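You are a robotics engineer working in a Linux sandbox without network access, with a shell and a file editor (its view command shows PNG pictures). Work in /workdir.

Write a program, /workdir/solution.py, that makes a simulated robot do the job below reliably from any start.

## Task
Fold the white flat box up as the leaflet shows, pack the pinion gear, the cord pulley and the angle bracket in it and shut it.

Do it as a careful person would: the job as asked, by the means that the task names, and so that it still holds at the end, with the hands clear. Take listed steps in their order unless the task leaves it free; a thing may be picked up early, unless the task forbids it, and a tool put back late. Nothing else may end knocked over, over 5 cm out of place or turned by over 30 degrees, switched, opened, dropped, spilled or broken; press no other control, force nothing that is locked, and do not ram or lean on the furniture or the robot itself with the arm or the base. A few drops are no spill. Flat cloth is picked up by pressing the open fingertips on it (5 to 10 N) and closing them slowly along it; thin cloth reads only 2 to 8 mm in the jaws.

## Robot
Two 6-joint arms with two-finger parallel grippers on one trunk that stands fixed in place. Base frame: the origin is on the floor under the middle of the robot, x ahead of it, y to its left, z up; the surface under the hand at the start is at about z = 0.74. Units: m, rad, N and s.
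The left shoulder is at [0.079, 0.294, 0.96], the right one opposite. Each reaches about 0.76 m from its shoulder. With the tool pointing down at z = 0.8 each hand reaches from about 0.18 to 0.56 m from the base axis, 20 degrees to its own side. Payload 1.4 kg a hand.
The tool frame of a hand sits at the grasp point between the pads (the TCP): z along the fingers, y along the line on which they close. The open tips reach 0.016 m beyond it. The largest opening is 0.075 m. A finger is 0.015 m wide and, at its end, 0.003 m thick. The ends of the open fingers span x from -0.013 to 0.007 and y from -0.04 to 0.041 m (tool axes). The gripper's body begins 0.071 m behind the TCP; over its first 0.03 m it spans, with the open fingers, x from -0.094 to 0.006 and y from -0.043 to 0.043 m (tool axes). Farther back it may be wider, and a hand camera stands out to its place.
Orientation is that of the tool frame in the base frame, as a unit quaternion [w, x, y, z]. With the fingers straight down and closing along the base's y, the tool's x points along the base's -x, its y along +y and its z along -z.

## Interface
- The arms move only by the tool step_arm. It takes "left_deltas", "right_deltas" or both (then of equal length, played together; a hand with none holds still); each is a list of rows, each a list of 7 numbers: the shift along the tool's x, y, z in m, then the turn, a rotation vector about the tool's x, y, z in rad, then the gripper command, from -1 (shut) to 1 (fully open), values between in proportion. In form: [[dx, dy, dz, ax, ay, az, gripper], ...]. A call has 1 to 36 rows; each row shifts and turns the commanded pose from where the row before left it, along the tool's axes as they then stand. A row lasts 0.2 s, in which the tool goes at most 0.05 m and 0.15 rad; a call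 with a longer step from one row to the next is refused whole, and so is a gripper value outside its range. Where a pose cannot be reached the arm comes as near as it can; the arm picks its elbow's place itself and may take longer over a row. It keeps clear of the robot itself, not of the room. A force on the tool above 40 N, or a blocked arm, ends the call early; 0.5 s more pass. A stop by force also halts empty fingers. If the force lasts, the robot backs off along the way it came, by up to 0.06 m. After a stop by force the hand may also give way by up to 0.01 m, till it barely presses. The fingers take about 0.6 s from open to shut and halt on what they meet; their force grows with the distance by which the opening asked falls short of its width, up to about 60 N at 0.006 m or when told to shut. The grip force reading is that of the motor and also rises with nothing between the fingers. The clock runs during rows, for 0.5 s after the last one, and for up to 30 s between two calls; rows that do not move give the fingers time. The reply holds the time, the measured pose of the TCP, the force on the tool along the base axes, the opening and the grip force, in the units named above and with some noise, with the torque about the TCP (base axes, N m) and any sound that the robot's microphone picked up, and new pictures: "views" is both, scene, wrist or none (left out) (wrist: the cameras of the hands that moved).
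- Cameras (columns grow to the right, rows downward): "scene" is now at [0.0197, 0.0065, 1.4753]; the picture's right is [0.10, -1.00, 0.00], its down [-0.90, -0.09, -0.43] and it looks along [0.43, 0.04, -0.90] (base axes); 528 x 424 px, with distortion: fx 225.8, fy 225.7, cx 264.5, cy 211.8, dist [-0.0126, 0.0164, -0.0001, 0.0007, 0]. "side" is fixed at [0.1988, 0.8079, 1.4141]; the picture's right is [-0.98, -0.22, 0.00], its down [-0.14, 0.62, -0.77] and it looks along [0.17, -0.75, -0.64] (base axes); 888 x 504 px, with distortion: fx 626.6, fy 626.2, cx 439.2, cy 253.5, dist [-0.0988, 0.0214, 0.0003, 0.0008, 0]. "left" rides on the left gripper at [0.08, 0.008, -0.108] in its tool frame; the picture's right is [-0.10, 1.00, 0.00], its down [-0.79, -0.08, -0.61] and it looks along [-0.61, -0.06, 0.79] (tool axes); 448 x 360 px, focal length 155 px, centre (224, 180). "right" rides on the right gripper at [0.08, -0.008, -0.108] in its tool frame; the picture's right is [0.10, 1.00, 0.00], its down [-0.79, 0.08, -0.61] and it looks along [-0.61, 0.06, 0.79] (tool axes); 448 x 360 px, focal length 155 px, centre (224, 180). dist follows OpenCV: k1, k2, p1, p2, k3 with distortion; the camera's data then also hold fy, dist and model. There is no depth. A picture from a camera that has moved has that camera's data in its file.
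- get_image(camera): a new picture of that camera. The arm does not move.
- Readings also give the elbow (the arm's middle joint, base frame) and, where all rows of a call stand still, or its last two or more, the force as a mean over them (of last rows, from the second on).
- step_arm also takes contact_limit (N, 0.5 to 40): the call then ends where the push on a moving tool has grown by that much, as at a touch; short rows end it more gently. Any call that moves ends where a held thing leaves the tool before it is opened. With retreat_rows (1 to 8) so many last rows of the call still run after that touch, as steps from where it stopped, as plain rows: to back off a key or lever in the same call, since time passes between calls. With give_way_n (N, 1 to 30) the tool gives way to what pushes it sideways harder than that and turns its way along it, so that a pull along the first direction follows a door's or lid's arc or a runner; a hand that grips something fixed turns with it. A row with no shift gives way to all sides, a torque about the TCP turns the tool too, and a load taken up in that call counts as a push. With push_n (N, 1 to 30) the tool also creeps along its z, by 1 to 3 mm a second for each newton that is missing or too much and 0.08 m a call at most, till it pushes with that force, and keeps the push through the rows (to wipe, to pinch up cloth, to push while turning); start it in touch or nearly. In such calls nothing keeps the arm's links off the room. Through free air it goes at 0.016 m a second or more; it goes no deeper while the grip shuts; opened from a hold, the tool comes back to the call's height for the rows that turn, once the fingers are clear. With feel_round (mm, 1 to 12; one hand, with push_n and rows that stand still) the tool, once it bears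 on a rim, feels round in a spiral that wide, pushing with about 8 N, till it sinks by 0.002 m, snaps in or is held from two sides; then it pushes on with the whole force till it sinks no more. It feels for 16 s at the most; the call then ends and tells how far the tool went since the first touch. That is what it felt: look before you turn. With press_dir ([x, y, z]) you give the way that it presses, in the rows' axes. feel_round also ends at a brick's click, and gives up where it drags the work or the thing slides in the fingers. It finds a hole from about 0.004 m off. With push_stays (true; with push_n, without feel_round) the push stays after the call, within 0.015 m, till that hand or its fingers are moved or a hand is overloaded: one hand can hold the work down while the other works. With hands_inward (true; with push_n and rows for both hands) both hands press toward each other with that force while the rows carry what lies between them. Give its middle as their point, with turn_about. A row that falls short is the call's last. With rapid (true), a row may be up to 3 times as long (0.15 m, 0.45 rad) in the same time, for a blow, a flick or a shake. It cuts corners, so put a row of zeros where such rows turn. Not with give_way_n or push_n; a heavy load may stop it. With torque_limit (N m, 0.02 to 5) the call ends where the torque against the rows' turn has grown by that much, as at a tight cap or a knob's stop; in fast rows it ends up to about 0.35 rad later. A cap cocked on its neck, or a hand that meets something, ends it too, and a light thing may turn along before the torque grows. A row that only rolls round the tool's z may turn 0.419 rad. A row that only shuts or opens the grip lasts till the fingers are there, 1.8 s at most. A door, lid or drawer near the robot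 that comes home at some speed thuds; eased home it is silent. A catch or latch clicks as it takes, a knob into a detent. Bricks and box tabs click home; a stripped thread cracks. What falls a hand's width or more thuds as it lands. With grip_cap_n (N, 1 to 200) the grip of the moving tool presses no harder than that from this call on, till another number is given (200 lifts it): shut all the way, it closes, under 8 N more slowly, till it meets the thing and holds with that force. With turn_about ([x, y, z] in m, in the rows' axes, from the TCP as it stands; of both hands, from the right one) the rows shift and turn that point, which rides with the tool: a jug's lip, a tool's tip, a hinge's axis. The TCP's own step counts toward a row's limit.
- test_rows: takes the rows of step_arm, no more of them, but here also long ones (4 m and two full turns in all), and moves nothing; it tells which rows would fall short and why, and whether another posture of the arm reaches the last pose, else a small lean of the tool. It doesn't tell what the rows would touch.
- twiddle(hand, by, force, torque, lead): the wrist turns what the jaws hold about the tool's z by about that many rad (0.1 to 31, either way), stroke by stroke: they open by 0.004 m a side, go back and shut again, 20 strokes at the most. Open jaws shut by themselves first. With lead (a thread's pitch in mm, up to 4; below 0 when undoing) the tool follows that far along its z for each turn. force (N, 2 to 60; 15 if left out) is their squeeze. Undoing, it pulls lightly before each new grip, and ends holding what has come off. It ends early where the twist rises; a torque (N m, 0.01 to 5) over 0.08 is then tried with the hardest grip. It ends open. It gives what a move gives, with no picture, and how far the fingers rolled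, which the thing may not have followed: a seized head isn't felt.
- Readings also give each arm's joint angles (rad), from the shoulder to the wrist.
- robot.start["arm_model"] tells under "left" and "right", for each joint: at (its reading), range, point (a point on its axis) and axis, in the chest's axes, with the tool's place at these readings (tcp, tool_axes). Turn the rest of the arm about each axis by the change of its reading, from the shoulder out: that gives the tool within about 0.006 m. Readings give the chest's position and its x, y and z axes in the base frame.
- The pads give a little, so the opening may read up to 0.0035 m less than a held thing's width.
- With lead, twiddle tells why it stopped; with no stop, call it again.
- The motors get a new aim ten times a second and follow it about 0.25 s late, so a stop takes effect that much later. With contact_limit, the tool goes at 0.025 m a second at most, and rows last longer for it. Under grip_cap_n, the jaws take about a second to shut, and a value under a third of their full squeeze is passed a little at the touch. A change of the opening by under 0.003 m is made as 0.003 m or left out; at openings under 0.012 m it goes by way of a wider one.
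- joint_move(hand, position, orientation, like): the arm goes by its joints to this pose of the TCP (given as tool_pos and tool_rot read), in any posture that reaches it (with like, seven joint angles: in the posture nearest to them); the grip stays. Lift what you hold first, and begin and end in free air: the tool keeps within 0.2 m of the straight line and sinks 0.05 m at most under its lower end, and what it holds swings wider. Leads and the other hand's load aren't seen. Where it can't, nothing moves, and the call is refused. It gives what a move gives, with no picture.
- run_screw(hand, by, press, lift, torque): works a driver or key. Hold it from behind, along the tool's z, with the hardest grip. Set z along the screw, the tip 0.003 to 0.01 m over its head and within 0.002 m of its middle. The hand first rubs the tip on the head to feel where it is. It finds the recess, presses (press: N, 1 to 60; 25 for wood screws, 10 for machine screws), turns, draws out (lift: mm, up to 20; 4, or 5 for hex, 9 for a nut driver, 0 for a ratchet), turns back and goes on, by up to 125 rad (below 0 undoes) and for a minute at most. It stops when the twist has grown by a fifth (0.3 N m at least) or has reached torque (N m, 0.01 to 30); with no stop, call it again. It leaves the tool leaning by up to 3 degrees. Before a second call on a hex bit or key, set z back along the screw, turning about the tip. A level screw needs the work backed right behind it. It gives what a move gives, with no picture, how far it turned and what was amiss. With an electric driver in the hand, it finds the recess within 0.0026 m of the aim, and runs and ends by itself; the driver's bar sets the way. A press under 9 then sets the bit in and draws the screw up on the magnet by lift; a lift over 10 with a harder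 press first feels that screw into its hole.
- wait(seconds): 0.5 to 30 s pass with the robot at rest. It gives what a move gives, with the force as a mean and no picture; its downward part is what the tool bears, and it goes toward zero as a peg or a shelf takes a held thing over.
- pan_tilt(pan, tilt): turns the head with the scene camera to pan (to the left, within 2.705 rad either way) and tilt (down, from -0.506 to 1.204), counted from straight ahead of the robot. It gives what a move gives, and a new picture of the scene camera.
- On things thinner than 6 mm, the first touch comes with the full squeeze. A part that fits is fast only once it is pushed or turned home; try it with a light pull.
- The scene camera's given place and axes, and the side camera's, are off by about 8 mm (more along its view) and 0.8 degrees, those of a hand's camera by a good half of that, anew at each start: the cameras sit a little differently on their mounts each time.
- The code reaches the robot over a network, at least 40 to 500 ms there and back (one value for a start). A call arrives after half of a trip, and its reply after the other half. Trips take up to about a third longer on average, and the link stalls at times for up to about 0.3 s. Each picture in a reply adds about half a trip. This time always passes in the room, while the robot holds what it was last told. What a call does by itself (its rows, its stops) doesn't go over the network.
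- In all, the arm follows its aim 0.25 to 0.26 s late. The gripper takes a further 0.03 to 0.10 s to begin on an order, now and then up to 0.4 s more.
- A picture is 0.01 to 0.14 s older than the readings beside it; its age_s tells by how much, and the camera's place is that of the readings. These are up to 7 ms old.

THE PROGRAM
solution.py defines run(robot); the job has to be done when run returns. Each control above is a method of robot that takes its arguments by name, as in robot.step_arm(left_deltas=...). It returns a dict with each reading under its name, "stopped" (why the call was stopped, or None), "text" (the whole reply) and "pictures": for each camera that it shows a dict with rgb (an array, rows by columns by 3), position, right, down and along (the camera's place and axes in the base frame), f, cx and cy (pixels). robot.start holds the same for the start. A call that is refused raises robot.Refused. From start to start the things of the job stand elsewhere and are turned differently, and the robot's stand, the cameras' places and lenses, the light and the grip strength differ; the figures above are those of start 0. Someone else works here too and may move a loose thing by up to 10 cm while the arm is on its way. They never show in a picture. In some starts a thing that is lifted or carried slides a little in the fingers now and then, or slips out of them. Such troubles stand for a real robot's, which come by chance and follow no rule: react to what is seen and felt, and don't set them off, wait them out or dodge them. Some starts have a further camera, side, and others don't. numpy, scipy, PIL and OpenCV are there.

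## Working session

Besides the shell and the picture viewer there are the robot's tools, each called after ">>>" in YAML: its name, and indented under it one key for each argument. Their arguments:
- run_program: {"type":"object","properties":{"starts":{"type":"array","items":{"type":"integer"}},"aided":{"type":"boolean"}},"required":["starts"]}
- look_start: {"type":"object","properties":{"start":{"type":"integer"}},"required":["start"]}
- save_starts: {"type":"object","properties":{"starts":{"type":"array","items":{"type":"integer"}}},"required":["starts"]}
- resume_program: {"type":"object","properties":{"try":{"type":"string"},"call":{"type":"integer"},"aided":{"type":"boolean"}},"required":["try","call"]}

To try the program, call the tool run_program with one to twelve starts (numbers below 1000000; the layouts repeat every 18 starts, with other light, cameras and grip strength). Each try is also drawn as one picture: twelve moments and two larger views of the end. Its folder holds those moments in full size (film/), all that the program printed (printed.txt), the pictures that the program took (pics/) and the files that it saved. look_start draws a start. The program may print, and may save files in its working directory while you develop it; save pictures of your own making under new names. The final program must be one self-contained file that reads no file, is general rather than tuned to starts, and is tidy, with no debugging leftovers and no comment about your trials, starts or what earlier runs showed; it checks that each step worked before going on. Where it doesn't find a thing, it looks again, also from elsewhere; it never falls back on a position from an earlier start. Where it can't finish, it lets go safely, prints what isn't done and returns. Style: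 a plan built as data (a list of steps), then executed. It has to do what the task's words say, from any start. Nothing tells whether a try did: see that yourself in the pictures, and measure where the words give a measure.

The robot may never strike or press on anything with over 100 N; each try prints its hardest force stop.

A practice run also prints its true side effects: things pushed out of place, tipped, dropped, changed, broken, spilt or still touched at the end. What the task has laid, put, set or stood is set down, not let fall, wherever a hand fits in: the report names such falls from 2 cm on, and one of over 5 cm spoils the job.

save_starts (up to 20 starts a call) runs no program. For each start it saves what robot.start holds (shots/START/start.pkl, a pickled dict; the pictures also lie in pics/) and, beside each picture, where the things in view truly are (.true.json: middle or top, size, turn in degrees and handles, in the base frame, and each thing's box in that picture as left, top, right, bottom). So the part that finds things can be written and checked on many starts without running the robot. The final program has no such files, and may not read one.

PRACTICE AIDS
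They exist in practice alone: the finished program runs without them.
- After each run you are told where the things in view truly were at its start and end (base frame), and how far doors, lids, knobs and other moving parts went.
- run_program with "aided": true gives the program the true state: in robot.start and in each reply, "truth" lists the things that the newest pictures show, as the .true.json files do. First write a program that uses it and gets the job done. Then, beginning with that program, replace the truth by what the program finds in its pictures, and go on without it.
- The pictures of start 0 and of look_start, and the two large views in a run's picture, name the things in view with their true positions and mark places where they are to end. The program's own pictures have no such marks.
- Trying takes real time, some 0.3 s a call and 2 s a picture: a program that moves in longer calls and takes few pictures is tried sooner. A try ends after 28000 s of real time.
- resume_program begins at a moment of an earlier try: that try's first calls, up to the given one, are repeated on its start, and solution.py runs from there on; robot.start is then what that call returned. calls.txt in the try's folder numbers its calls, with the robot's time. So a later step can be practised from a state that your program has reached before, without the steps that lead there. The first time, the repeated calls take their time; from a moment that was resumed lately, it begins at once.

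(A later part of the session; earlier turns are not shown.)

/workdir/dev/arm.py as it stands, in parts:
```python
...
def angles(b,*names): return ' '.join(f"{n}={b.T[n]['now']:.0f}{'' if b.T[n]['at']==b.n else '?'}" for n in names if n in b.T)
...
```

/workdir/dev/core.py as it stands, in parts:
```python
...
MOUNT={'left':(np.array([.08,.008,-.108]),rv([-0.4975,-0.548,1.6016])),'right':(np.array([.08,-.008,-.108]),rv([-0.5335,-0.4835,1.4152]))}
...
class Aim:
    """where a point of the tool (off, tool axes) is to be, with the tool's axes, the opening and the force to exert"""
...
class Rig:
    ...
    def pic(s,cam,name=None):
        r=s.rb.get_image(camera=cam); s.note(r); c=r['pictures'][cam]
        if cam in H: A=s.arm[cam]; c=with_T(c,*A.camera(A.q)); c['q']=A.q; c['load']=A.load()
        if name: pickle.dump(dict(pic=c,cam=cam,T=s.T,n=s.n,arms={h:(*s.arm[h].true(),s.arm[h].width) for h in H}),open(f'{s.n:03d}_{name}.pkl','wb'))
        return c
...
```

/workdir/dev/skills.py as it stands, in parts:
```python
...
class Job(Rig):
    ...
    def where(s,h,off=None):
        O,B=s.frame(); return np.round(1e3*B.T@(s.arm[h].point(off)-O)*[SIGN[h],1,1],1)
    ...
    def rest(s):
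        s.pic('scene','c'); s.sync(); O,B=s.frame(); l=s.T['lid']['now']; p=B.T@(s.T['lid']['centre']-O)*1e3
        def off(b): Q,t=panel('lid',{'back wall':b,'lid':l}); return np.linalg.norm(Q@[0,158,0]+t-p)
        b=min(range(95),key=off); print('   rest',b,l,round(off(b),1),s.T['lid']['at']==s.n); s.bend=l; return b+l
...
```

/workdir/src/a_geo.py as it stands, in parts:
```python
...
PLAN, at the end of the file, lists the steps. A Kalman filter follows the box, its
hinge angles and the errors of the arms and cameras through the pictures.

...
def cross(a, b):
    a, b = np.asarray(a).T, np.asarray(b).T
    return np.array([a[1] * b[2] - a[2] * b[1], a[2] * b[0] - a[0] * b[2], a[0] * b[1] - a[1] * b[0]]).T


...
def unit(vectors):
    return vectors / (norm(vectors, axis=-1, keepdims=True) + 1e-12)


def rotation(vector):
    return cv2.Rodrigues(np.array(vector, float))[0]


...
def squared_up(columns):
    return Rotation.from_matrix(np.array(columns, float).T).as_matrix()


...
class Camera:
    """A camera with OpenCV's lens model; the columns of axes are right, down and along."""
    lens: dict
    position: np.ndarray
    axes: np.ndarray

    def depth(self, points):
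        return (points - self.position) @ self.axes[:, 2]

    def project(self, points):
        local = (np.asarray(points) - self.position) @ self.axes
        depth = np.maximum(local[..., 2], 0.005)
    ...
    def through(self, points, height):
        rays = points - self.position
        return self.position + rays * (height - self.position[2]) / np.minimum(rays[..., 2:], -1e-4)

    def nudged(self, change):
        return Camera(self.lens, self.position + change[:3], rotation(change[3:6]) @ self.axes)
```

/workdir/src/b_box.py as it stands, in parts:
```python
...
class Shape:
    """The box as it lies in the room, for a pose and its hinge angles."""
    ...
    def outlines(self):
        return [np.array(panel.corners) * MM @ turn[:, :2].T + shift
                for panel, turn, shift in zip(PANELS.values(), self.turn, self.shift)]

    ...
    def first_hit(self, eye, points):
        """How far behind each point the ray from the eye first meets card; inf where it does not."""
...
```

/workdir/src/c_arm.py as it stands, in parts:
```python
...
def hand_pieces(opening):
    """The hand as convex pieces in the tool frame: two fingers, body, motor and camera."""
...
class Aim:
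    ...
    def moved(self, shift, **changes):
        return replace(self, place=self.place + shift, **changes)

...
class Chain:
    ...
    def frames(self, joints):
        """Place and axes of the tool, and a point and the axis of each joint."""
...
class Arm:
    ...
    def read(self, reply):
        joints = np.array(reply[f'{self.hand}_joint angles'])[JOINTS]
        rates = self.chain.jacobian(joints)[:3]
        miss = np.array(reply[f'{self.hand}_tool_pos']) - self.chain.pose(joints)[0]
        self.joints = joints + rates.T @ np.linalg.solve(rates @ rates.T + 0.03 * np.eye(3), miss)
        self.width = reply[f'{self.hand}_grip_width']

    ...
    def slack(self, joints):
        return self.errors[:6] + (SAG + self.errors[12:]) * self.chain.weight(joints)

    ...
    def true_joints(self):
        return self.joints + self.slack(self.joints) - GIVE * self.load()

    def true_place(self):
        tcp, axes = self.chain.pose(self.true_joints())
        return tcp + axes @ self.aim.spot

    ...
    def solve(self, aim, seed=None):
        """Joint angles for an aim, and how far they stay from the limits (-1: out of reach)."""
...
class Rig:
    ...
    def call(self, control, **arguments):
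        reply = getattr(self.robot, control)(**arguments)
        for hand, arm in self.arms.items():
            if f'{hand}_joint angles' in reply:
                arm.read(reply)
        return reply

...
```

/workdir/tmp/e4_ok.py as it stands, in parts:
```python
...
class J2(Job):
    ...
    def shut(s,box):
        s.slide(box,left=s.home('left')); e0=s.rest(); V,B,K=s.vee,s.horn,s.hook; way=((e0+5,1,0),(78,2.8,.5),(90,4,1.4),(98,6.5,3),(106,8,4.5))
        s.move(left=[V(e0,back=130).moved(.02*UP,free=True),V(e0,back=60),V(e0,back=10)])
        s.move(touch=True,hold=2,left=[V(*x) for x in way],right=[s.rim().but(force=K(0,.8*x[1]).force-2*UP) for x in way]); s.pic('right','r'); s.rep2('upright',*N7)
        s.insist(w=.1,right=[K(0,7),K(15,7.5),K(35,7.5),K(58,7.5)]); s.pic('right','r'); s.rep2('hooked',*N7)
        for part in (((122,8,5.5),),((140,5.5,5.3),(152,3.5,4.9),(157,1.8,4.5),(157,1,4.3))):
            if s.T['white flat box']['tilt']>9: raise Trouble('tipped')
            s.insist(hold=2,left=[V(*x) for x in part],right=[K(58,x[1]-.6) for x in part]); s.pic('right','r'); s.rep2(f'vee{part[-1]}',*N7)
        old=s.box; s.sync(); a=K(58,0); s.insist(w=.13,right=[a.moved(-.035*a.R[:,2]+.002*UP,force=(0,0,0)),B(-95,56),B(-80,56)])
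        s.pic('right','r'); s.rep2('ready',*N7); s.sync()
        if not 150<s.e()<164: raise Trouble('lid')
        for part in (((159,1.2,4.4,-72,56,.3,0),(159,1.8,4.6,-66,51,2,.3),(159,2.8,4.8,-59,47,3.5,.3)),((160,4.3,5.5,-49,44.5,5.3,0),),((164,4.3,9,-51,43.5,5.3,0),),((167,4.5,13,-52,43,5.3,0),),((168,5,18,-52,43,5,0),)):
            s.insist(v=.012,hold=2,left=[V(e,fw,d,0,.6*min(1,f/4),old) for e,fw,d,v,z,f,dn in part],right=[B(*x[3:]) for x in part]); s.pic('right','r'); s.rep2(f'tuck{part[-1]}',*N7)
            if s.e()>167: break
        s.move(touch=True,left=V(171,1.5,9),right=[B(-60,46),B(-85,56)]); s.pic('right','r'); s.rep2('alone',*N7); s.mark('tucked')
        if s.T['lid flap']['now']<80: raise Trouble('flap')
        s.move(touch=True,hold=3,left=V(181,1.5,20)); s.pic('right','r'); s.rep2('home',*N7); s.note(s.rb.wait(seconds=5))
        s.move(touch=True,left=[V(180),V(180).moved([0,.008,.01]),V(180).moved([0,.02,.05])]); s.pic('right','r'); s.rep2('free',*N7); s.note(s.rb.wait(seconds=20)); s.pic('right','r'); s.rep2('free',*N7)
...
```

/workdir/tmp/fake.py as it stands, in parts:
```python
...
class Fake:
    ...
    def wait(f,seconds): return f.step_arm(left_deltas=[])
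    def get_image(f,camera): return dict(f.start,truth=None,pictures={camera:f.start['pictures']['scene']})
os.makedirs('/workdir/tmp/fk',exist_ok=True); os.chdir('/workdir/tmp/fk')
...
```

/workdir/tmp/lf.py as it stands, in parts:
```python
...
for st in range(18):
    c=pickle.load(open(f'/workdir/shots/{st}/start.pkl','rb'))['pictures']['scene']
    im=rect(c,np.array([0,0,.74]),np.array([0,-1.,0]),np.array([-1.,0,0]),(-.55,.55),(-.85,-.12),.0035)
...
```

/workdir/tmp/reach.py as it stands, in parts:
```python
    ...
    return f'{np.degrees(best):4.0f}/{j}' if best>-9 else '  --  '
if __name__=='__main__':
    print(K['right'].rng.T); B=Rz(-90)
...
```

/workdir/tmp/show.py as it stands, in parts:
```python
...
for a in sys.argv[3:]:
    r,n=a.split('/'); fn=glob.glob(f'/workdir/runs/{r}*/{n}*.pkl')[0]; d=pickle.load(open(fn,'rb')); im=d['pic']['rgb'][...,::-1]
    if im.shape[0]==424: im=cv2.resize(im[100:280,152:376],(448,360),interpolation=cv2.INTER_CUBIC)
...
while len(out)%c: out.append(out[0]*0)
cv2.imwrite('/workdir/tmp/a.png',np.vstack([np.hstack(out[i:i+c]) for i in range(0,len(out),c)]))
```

```bash
cd /workdir && cat > src/d_eye.py <<'E'
# ---------------------------------------------------------------- seeing the box

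WORK_AREA = np.array([[0.24, -0.45], [0.60, 0.45]])
Edges = namedtuple('Edges', 'rates offsets weights expected owner')


def pick_up(image, pixels):
    """An image's values at sub-pixel places, given as rows by columns by 2."""
    return cv2.remap(image, np.float32(pixels - 0.5), None, cv2.INTER_LINEAR, borderMode=cv2.BORDER_CONSTANT)


def table_grid(xs, ys, cell):
    x, y = np.meshgrid(np.arange(*xs, cell), np.arange(*ys, cell), indexing='ij')
    return np.stack([x, y, np.full_like(x, TABLE)], -1)


def robot_mask(camera, size, rig):
    """1 where neither arm can be in the picture."""
    mask = np.ones(size, np.float32)
    for arm in rig.arms.values():
        tcp, axes, joints, _ = arm.chain.frames(arm.true_joints())
        pieces = [piece @ axes.T + tcp for piece in hand_pieces(arm.width)]
        if norm(camera.position - tcp) < 0.15:
            pieces = pieces[:4]
        else:
            cube = 0.035 * np.array([(x, y, z) for x in (-1, 1) for y in (-1, 1) for z in (-1, 1)])
            pieces += [np.vstack([a + cube, b + cube]) for a, b in zip(joints, joints[1:])]
        for piece in pieces:
            piece = piece[camera.depth(piece) > 0.02]
            if len(piece) > 2:
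                cv2.fillConvexPoly(mask, cv2.convexHull(np.int32(camera.project(piece))), 0)
    return cv2.erode(mask, np.ones((5, 5)), borderValue=0)


class View:
    """A picture, prepared for telling card from wood.

    pallor is the blue that is left once the wood's share of the red is taken off: it is
    near zero on wood and on cut edges, lit or not, and well above zero on the card's faces.
    """

    def __init__(self, rgb, camera, rig):
        self.rgb, self.camera = np.float32(rgb), camera
        self.free = robot_mask(camera, rgb.shape[:2], rig)
        red, _, blue = cv2.split(self.rgb)
        spots = table_grid(*WORK_AREA.T, 0.01)
        reds, blues, free = pick_up(cv2.merge([red, blue, self.free]), camera.project(spots)).T
        wood = (free > 0.9) & (camera.depth(spots).T > 0.03) & (reds > 60) & (blues < 0.7 * reds)
        self.wood = np.median(blues[wood] / reds[wood]) if wood.sum() > 30 else 0.45
        pallor = (blue - self.wood * red) / (1 - self.wood)
        self.layers = cv2.merge([cv2.GaussianBlur(pallor, (0, 0), 0.5), cv2.GaussianBlur(red, (0, 0), 0.5), self.free])

    def cardness(self):
        """1 on what is coloured like card, -1 on wood, 0 on the rest."""
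        pallor, red, free = cv2.split(self.layers)
        share = pallor / np.maximum(red, 1)
        return free * np.where(share < 0.35, -1.0 * (red > 50), 1.0 * (share < 1.4) * (pallor > 75))


def visible_edges(shape, camera, view):
    """The edge points that a picture should show, as a border against wood or as a dark line."""
    points, outward, normal = shape.edges()
    eye = camera.position
    sight = unit(points - eye)
    across = cross(sight, cross(normal, outward))
    spread = norm(across, axis=1)
    across = unit(across) * np.where(dot(across, outward) < 0, -1, 1)[:, None]
    pixels = camera.project(points)
    keep = (camera.depth(points) > 0.04) & (spread > 0.25) & (pick_up(view.free, pixels[None])[0] > 0.9)
    points, outward, normal, sight, across, pixels, spread, owner, creased = (
        a[keep] for a in (points, outward, normal, sight, across, pixels, spread, BLANK.owner, BLANK.creased))
    step = camera.project(points + MM * across) - pixels
    scale = norm(step, axis=1)
    face = np.where(creased, HALF_CARD, -HALF_CARD * dot(normal, across) * np.sign(dot(normal, sight)))
    aside = ((abs(face) + 2 / scale) * MM)[:, None] * across
    here, inside, outside = shape.first_hit(eye, np.vstack([points, points - aside, points + aside])).reshape(3, -1)
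    ground = camera.through(points, TABLE)[:, :2]
    on_wood = np.isinf(outside) & (abs(ground - WORK_AREA.mean(0)) < np.ptp(WORK_AREA, axis=0) / 2 + 0.03).all(1)
    shown = (here > -0.003) & np.isfinite(inside)
    border = shown & on_wood
    line = shown & ~on_wood & ~creased & (outside > 0.008) & (face * scale < -0.3)
    keep = border | line
    points = points + (face * border * MM)[:, None] * across
    weight = np.minimum(1, 4 * scale * spread / 3) * np.where(creased, 0.5, 1)
    return [a[keep] for a in (points, across, step / scale[:, None], scale, border, weight, owner)]


def edge_offsets(view, pixels, directions, border, reach):
    """How far along each direction the nearest good edge of the expected kind lies; nan for none."""
    along = np.arange(-math.ceil(reach.max()) - 3.5, math.ceil(reach.max()) + 3.6, 0.5)
    pallor, red, free = cv2.split(pick_up(view.layers, pixels[:, None] + along[:, None] * directions[:, None]))

    def at(layer, shift):
        return layer[:, 7 + shift:layer.shape[1] - 7 + shift]

    inner, outer = at(pallor, -4), at(pallor, 4)
    fall = at(pallor, -1) - at(pallor, 1)
    is_border = ((inner > 0.5 * at(red, -4)) & (inner < 1.5 * at(red, -4)) & (inner > 35)
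                 & (outer < 0.55 * inner) & (at(pallor, 6) < 0.5 * at(red, 6)) & (fall > 0.13 * inner))
    banks = np.minimum(np.maximum(at(pallor, -3), at(pallor, -6)), np.maximum(at(pallor, 3), at(pallor, 6)))
    floor = (at(pallor, -1) + at(pallor, 0) + at(pallor, 1)) / 3
    is_line = (banks > 35) & (floor < 0.75 * banks)
    signal = np.where(border[:, None], fall, -floor)
    before, peak, after = signal[:, :-2], signal[:, 1:-1], signal[:, 2:]
    good = (np.where(border[:, None], is_border, is_line) & (at(free, -5) * at(free, 5) > 0.9))[:, 1:-1]
    offsets = along[8:-8] + 0.25 * (before - after) / np.minimum(before - 2 * peak + after, -1e-6)
    offsets[~(good & (peak >= before) & (peak > after)) | (abs(offsets) > reach[:, None])] = np.inf
    nearest = offsets[np.arange(len(offsets)), abs(offsets).argmin(1)]
    return np.where(np.isinf(nearest), np.nan, nearest)


def fingertip(rgb, guess):
    """The pixel of an open finger's very end, or None."""
    left, top = int(guess[0]) - 16, int(guess[1]) - 14
    patch = cv2.resize(np.float32(rgb[top:top + 36, left:left + 32].max(2)), None, fx=4, fy=4,
                       interpolation=cv2.INTER_CUBIC)
    dark, ground = np.percentile(patch[-24:], 15), np.median(patch[:16])
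    for _ in range(2):
        labels = cv2.connectedComponents(np.uint8(patch < (dark + ground) / 2))[1]
        if not labels[-1].any() or ground < dark + 30:
            return None
        rows, columns = np.nonzero(labels == np.bincount(labels[-1][labels[-1] > 0]).argmax())
        end, columns = rows.min(), columns[rows < rows.min() + 8]
        if end < 12 or np.ptp(columns) > 28:
            return None
        middle = int(columns.mean())
        ground = np.median(patch[end - 12:end - 6, max(0, middle - 8):middle + 8])
    return np.array([left + (columns.mean() + 0.5) / 4, top + end / 4])


class Tracker:
    """A Kalman filter over the box's pose and angles and the errors of the arms and cameras.

    The last seven values belong to one picture alone: a small shift and turn of its
    camera, and how far its blur moves the borders outward.
    """
    SLOTS = {'left': slice(0, 18), 'right': slice(18, 36), 'scene': slice(36, 42)}
    POSE, BOX, PICTURE = slice(42, 45), slice(42, 59), slice(59, 66)
    ARM_DOUBT = np.r_[[0.015] * 3, [0.045] * 3, [0.004] * 3, [0.01] * 3, np.radians([0.01, 0.04, 0.05, 0.3, 0.5, 0.01])]

    def __init__(self, rig):
        self.rig = rig
        self.state = np.zeros(66)
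        self.doubt = np.diag(np.r_[self.ARM_DOUBT, self.ARM_DOUBT, [0.008] * 3, [0.012] * 3,
                                   0.03, 0.03, 5, [0.2] * len(HINGES), [1] * 7] ** 2)

    @property
    def pose(self):
        return self.state[self.POSE].copy()

    @staticmethod
    def slot(hinge):
        return Tracker.POSE.stop + HINGES.index(hinge)

    def angle(self, hinge):
        return self.state[self.slot(hinge)]

    def spread(self, hinge):
        return math.sqrt(self.doubt[self.slot(hinge), self.slot(hinge)])

    def shape(self, state=None):
        values = (self.state if state is None else state)[self.BOX]
        return Shape(values[:3], dict(zip(HINGES, values[3:])))

    def forget(self, slots, values, spreads):
        self.state[slots], self.doubt[slots, :], self.doubt[:, slots] = values, 0, 0
        self.doubt[slots, slots] = np.square(spreads)

    def expect(self, angles, spread):
        """Hinges have been worked, and should now stand at about these angles."""
        self.forget([self.slot(hinge) for hinge in angles], list(angles.values()), spread)

    def expect_at(self, pose, spread=0.008):
        self.forget(np.r_[self.POSE], pose, [spread, spread, 500 * spread])

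    def loosen(self, shift):
        """The box may have slid by about this much."""
        slots = np.r_[self.POSE]
        self.doubt[slots, slots] += np.square([shift, shift, 400 * shift])

    def adopt(self, state, doubt):
        self.state, self.doubt = state, (doubt + doubt.T) / 2
        for hand, arm in self.rig.arms.items():
            (tcp, axes) = arm.chain.pose(arm.wanted + arm.slack(arm.wanted))
            arm.errors = state[self.SLOTS[hand]].copy()
            new_tcp, new_axes = arm.chain.pose(arm.wanted + arm.slack(arm.wanted))
            shift = new_tcp - tcp + (new_axes - axes) @ arm.aim.spot
            arm.aim = arm.aim.moved(shift, axes=new_axes @ axes.T @ arm.aim.axes)

    def measure(self, slots, rates, misses, noise):
        full = np.zeros((len(misses), len(self.state)))
        full[:, slots] = rates
        gain = self.doubt @ full.T @ np.linalg.inv(full @ self.doubt @ full.T + noise ** 2 * np.eye(len(misses)))
        self.adopt(self.state + gain @ misses, self.doubt - gain @ full @ self.doubt)

    def feel(self, hand, height):
        """A fingertip bears on something of this height; returns whether it is about there."""
        arm = self.rig.arms[hand]
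        miss = TABLE + height - arm.true_place()[2]
        if abs(miss) < 0.007:
            self.drift(hand)
            self.measure(self.SLOTS[hand], arm.rates(arm.aim.spot)[2:3], [miss], 0.0006)
        return abs(miss) < 0.007

    def drift(self, hand):
        """Leaves room for those errors of an arm that change with its posture."""
        slots = np.r_[self.SLOTS[hand]][:6]
        self.doubt[slots, slots] += np.radians([0.02, 0.04, 0.04, 0.08, 0.08, 0.05]) ** 2

    def sight_fingertips(self, hand, view):
        """Ties a hand's camera to its open fingertips."""
        def seen_from(errors):
            spot, turn = MOUNT[hand]
            return Camera(view.camera.lens, spot + errors[6:9], rotation(errors[9:12]) @ turn).project(tips).ravel()

        tips, errors = np.array([[5, -39.1, 16.5], [5, 39.1, 16.5]]) * MM, self.rig.arms[hand].errors
        guess = seen_from(errors)
        rates = np.array([seen_from(errors + step) - guess for step in 1e-5 * np.eye(18)]).T / 1e-5
        found = [fingertip(view.rgb, pixel) for pixel in guess.reshape(2, 2)]
        if all(pixel is not None for pixel in found):
            misses, slots = np.ravel(found) - guess, self.SLOTS[hand]
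            if misses @ np.linalg.solve(rates @ self.doubt[slots, slots] @ rates.T + 0.4 * np.eye(4), misses) < 25:
                self.measure(slots, rates, misses, 0.45)

    def camera(self, name, picture):
        lens = {key: picture[key] for key in ('f', 'fy', 'cx', 'cy', 'dist') if key in picture}
        if name in HANDS:
            return self.rig.arms[name].camera(lens)
        given = Camera(lens, np.array(picture['position']), squared_up([picture[k] for k in ('right', 'down', 'along')]))
        return given.nudged(self.state[self.SLOTS[name]]), np.eye(6)

    def view(self, name):
        picture = self.rig.call('get_image', camera=name)['pictures'][name]
        return View(picture['rgb'], self.camera(name, picture)[0], self.rig), picture

    def follow(self, name, view, picture, unsure=()):
        """Fits the box to a picture; returns False, and learns nothing, if it is not there."""
        strain = 1
        if name in HANDS:
            self.drift(name)
            strain += norm(self.rig.arms[name].load()[3:]) / 0.4
        wobble = [0.0006 * strain] * 3 + [0.003 * strain] * 3 if name in HANDS else [0.0005] * 6
        self.forget(np.r_[self.PICTURE], 0, wobble + [0.25])
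        fit = Fit(self, name, view, *self.camera(name, picture))
        state, doubt = fit.best(unsure)
        self.agreement = fit.agreement(state)
        if self.agreement[0] < 15 or self.agreement[0] < 0.55 * self.agreement[1]:
            return False
        view.camera = fit.camera_for(state)
        self.adopt(state, doubt)
        return True

    def search(self, view, yaws, near, radius):
        """Finds the box's outline on a top view of the table, within a radius of a place."""
        cell, half = 0.004, 75
        xs, ys = ((c - radius - half * cell, c + radius + half * cell) for c in near)
        ground = table_grid(xs, ys, cell)
        seen = pick_up(np.float32(view.cardness()), view.camera.project(ground))
        state, best = self.state.copy(), (-np.inf, None)
        for yaw in yaws:
            state[self.POSE] = *near, yaw
            stencil = np.zeros((2 * half + 1, 2 * half + 1), np.uint8)
            for outline in self.shape(state).outlines():
                shadow = (view.camera.through(outline, TABLE)[:, :2] - near) / cell + half
                cv2.fillPoly(stencil, [np.int32(shadow[:, ::-1] * 8)], 1, shift=3)
            stencil = 2 * np.float32(stencil) - cv2.dilate(stencil, np.ones((11, 11)))
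            scores = cv2.matchTemplate(seen, stencil, cv2.TM_CCORR) / abs(stencil).sum()
            i, j = np.unravel_index(scores.argmax(), scores.shape)
            best = max(best, (scores[i, j], (*ground[i + half, j + half, :2], yaw)), key=lambda pair: pair[0])
        self.expect_at(best[1], 0.008)
        return best[0] > 0.3


class Fit:
    """The fit of the tracker's state to the card's edges in one picture."""

    def __init__(self, tracker, name, view, camera, camera_rates):
        self.tracker, self.view, self.camera = tracker, view, camera
        self.prior, self.doubt = tracker.state.copy(), tracker.doubt
        self.knowledge = np.linalg.inv(self.doubt)
        self.camera_rates = np.zeros((6, len(self.prior)))
        self.camera_rates[:, tracker.SLOTS[name]] = camera_rates
        self.camera_rates[:, -7:-1] = np.eye(6)
        self.noise = 1.0 if name in HANDS else 0.6

    def camera_for(self, state):
        return self.camera.nudged(self.camera_rates @ (state - self.prior))

    def edges(self, state, reach):
        """The edges found within reach (px) of where a state puts them, and how they move with it."""
        shape, camera = self.tracker.shape(state), self.camera_for(state)
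        points, across, directions, scale, border, weights, owner = visible_edges(shape, camera, self.view)
        if not len(points):
            return Edges(np.zeros((0, len(state))), *np.zeros((4, 0)))
        rates = -np.c_[across, cross(points - camera.position, across)] @ self.camera_rates
        rates[:, Tracker.BOX] = shape.rates(points, owner, across)
        rates *= (scale / MM)[:, None]
        rates[:, -1] = border
        reach = np.minimum(reach, 1.5 + 3 * np.sqrt(dot(rates @ self.doubt, rates)))
        pixels = camera.project(points) + state[-1] * border[:, None] * directions
        return Edges(rates, edge_offsets(self.view, pixels, directions, border, reach), weights, border, owner)

    def settle(self, state, reaches):
        """Moves a state onto the edges, looking less and less far for them."""
        for reach in reaches:
            edges = self.edges(state, reach)
            found = np.isfinite(edges.offsets)
            rates, offsets, step = edges.rates[found], edges.offsets[found], np.zeros(len(state))
            for tolerance in np.maximum(0.6 * self.noise, reach / np.array([2, 4, 6, 8])):
                weights = edges.weights[found] / (1 + ((offsets - rates @ step) / tolerance) ** 2)
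                weights /= max(self.noise, reach / 5) ** 2
                knowledge = self.knowledge + rates.T @ (weights[:, None] * rates)
                step = np.linalg.solve(knowledge, rates.T @ (weights * offsets) + self.knowledge @ (self.prior - state))
            state = state + step
        return state, np.linalg.inv(knowledge)

    def agreement(self, state):
        """How much of the expected border is found, and how much is expected."""
        edges = self.edges(state, 1.5)
        return (edges.weights * edges.expected) @ np.isfinite(edges.offsets), edges.weights @ edges.expected

    def score(self, state, reach=1.5):
        edges = self.edges(state, reach)
        support = np.nan_to_num(1.4 - 0.5 * (edges.offsets / reach) ** 2) - 0.4
        return edges.weights @ support - (state - self.prior) @ self.knowledge @ (state - self.prior) / 2

    def best(self, unsure):
        """The best state and its doubt; the unsure hinges are tried through their whole range."""
        state, _ = self.settle(self.prior, (24, 12, 6, 3))
        for hinge in unsure:
            slot = self.tracker.slot(hinge)
            span = min(2.5 * self.tracker.spread(hinge), 110)
            trials = np.tile(state, (2 * int(span / 5) + 2, 1))
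            trials[1:, slot] = self.prior[slot] + 5 * np.arange(-int(span / 5), int(span / 5) + 1)
            state, _ = self.settle(max(trials, key=lambda trial: self.score(trial, 3)), (4,))
        return self.settle(state, (3, 2))


E
cat > tmp/off.py <<'E'
# offline test bed for the tracker on saved pictures
import sys,glob,pickle,time,cv2,numpy as np
G={}
for f in ('a_geo','b_box','c_arm','d_eye'): exec(open(f'/workdir/src/{f}.py').read())
np.set_printoptions(precision=2,suppress=True,linewidth=220)
class Rb: pass
def load(fn):
    d=pickle.load(open(fn,'rb')); st=int(fn.split('start')[1].split('/')[0]); rb=Rb(); rb.start=pickle.load(open(f'/workdir/shots/{st}/start.pkl','rb')); rig=Rig(rb)
    for h,(p,R,w) in d['arms'].items():
        a=rig.arms[h]; q,_=a.solve(Aim(p+R@TIP,R)); a.joints=a.sent=a.wanted=q; a.width=w
    return d,rig
class T2(Tracker):
    def camera(s,name,pic):
        lens={k:pic[k] for k in ('f','fy','cx','cy','dist') if k in pic}; c=Camera(lens,np.array(pic['position']),squared_up([pic[k] for k in ('right','down','along')]))
        if name=='scene': return c.nudged(s.state[36:42]),np.eye(6)
        return c,np.eye(6,18)
def draw(t,view,k=2,crop=None):
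    im=cv2.resize(np.uint8(view.rgb[...,::-1]*(.75+.25*view.free[...,None])),None,fx=k,fy=k,interpolation=cv2.INTER_CUBIC)
    P,across,dirs,scale,border,w,owner=visible_edges(t.shape(),view.camera,view)
    if len(P):
        px=view.camera.project(P); off=edge_offsets(view,px,dirs,border,np.full(len(P),1.5))
        for p,b,o in zip(px,border,off): cv2.circle(im,tuple(np.int32((p*k-.5)*4)),5,((0,255,0) if b else (255,200,0)) if np.isfinite(o) else ((0,0,255) if b else (255,0,255)),-1,cv2.LINE_AA,2)
    if view.rgb.shape[0]==424: im=cv2.resize(im[90*k:290*k,140*k:389*k],(448*k,360*k))
    return im
def sheet(ims,c):
    while len(ims)%c: ims.append(ims[0]*0)
    cv2.imwrite('/workdir/tmp/a.png',np.vstack([np.hstack(ims[i:i+c]) for i in range(0,len(ims),c)]))
def trial(fn,rng,sp=.005,sa=6,unsure=()):
    d,rig=load(fn); T=d['T']; t=T2(rig); b=T['white flat box']; true=np.array([*b['centre'][:2],b['yaw']])
    if d['cam']!='scene': t.forget(np.r_[t.SLOTS[d['cam']]][:6],0,[.0005]*3+[.002]*3)
    else: t.forget(np.r_[36:42],0,[.008]*3+[.001]*3)
    ang={n:T[n]['now'] for n in HINGES if n in T}
    t.expect_at(true+rng.normal(size=3)*[sp,sp,400*sp],sp)
    for n,a in ang.items():
        s=30 if n in unsure else sa if abs(a)>2 else .5
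        t.expect({n:a+rng.normal()*s},s)
    t0=time.process_time(); view=View(d['pic']['rgb'],t.camera(d['cam'],d['pic'])[0],rig); ok=t.follow(d['cam'],view,d['pic'],unsure); dt=time.process_time()-t0
    e=(t.pose-true)*[1e3,1e3,1]
    txt=' '.join(f"{''.join(w[0] for w in n.split())}{ang[n]:.0f}{'' if T[n]['at']==d['n'] else '?'}:{t.angle(n)-ang[n]:+.0f}/{t.spread(n):.0f}" for n in ang if abs(ang[n])>2 or n in unsure)
    return t,view,f"{fn.split('runs/')[1][:-4]:22s} {ok:d} {t.agreement[0]:3.0f}/{t.agreement[1]:3.0f} {dt:.2f}s t{b['tilt']} {e} {txt}",ok,e
if __name__=='__main__':
    rng=np.random.default_rng(0); ims=[]
    for a in sys.argv[2:]:
        a,*un=a.split(','); r,n=a.split('/'); fn=glob.glob(f'/workdir/runs/{r}*/{n}*.pkl')[0]; t,view,txt,ok,e=trial(fn,rng,unsure=[u.replace('_',' ') for u in un]); print(txt); ims.append(cv2.resize(draw(t,view),None,fx=.7,fy=.7,interpolation=cv2.INTER_AREA))
    sheet(ims,int(sys.argv[1]))
E
OMP_NUM_THREADS=1 python3 tmp/off.py 3 020_start7/033,right_side 020_start7/078 020_start7/094 031/122,front_wall,wall_top 040/160 052/211 052/232 060/245 060/264
```

```text
020_start7/033_r       1 107/137 0.18s t0 [ 0.11 -2.64 -0.  ] rs17:+1/3
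020_start7/078_r       1 106/134 0.05s t0 [-4.39 -2.01  0.25] ls34:-1/3 rs74:-0/1 rfe7:+1/1
020_start7/094_c       1  97/ 99 0.05s t0 [-3.83  0.83 -0.6 ] ls34:-2/2 rs68:+1/2 rbe77:+8/6 rfe7:+2/2
031_start5/122_r       1  69/ 97 0.26s t0 [-0.7   1.57 -0.06] fw26:-9/14 wt1:+6/16 iw65:+4/6 ls81?:+1/0 lbe75:+1/1 lfe78:+12/1 rs81?:-1/2 rbe74:+3/1 rfe78:+2/6
040_start5/160_r       1 101/115 0.03s t0 [-0.38  3.14  0.63] fw89:-3/1 wt88:-13/6 iw91:+0/6 ls89:+1/2 lbe75:-4/6 lfe89:+6/6 rs89:+0/1 rbe74:+2/4 rfe89:-7/1
052_start5/211_l       1  37/ 65 0.03s t0 [ 2.29  0.48 -0.31] fw89:+6/4 wt88:+4/6 iw93:+8/6 bw47:-7/2 l4:+7/3 ls90:+10/6 lbe89:-5/5 lfe90?:+1/6 rs90:+5/4 rlw92:+0/3 rbe86:-4/6 rfe89?:-8/6
052_start5/232_l       1  37/ 57 0.02s t0 [-6.96  7.33  1.65] fw89:-0/5 wt88:-6/6 iw93:+5/6 bw44:-2/2 l4:+1/3 lf54:+4/6 ls90:-14/6 llw91:+2/6 lbe89:-3/6 lfe90?:+1/6 rs90:+4/3 rlw92:+1/6 rbe86:-4/3 rfe89?:-5/6
060_start5/245_r       1  72/108 0.03s t0 [ 3.42  0.64 -0.44] fw89:+5/6 wt86:+8/4 iw93:+8/5 bw91:+3/1 l69:-1/2 lf55:-1/6 ls90:-3/1 llw91:-9/6 lbe94:+2/6 lfe90?:-9/1 rs90?:-6/4 rlw92:-6/6 rbe93:+2/6 rfe89?:+2/6
060_start5/264_r       1 126/155 0.04s t0 [ 5.11  0.23 -0.02] fw89:+10/6 wt86:+7/6 iw93:-14/6 bw86:+0/2 l95:+2/2 lf84:+3/6 ls90?:-1/1 llw91:+2/6 lbe89:+2/6 lfe90?:-7/1 rs90:+5/2 rlw92:-1/6 rbe89:-5/6 rfe89?:+6/6
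```

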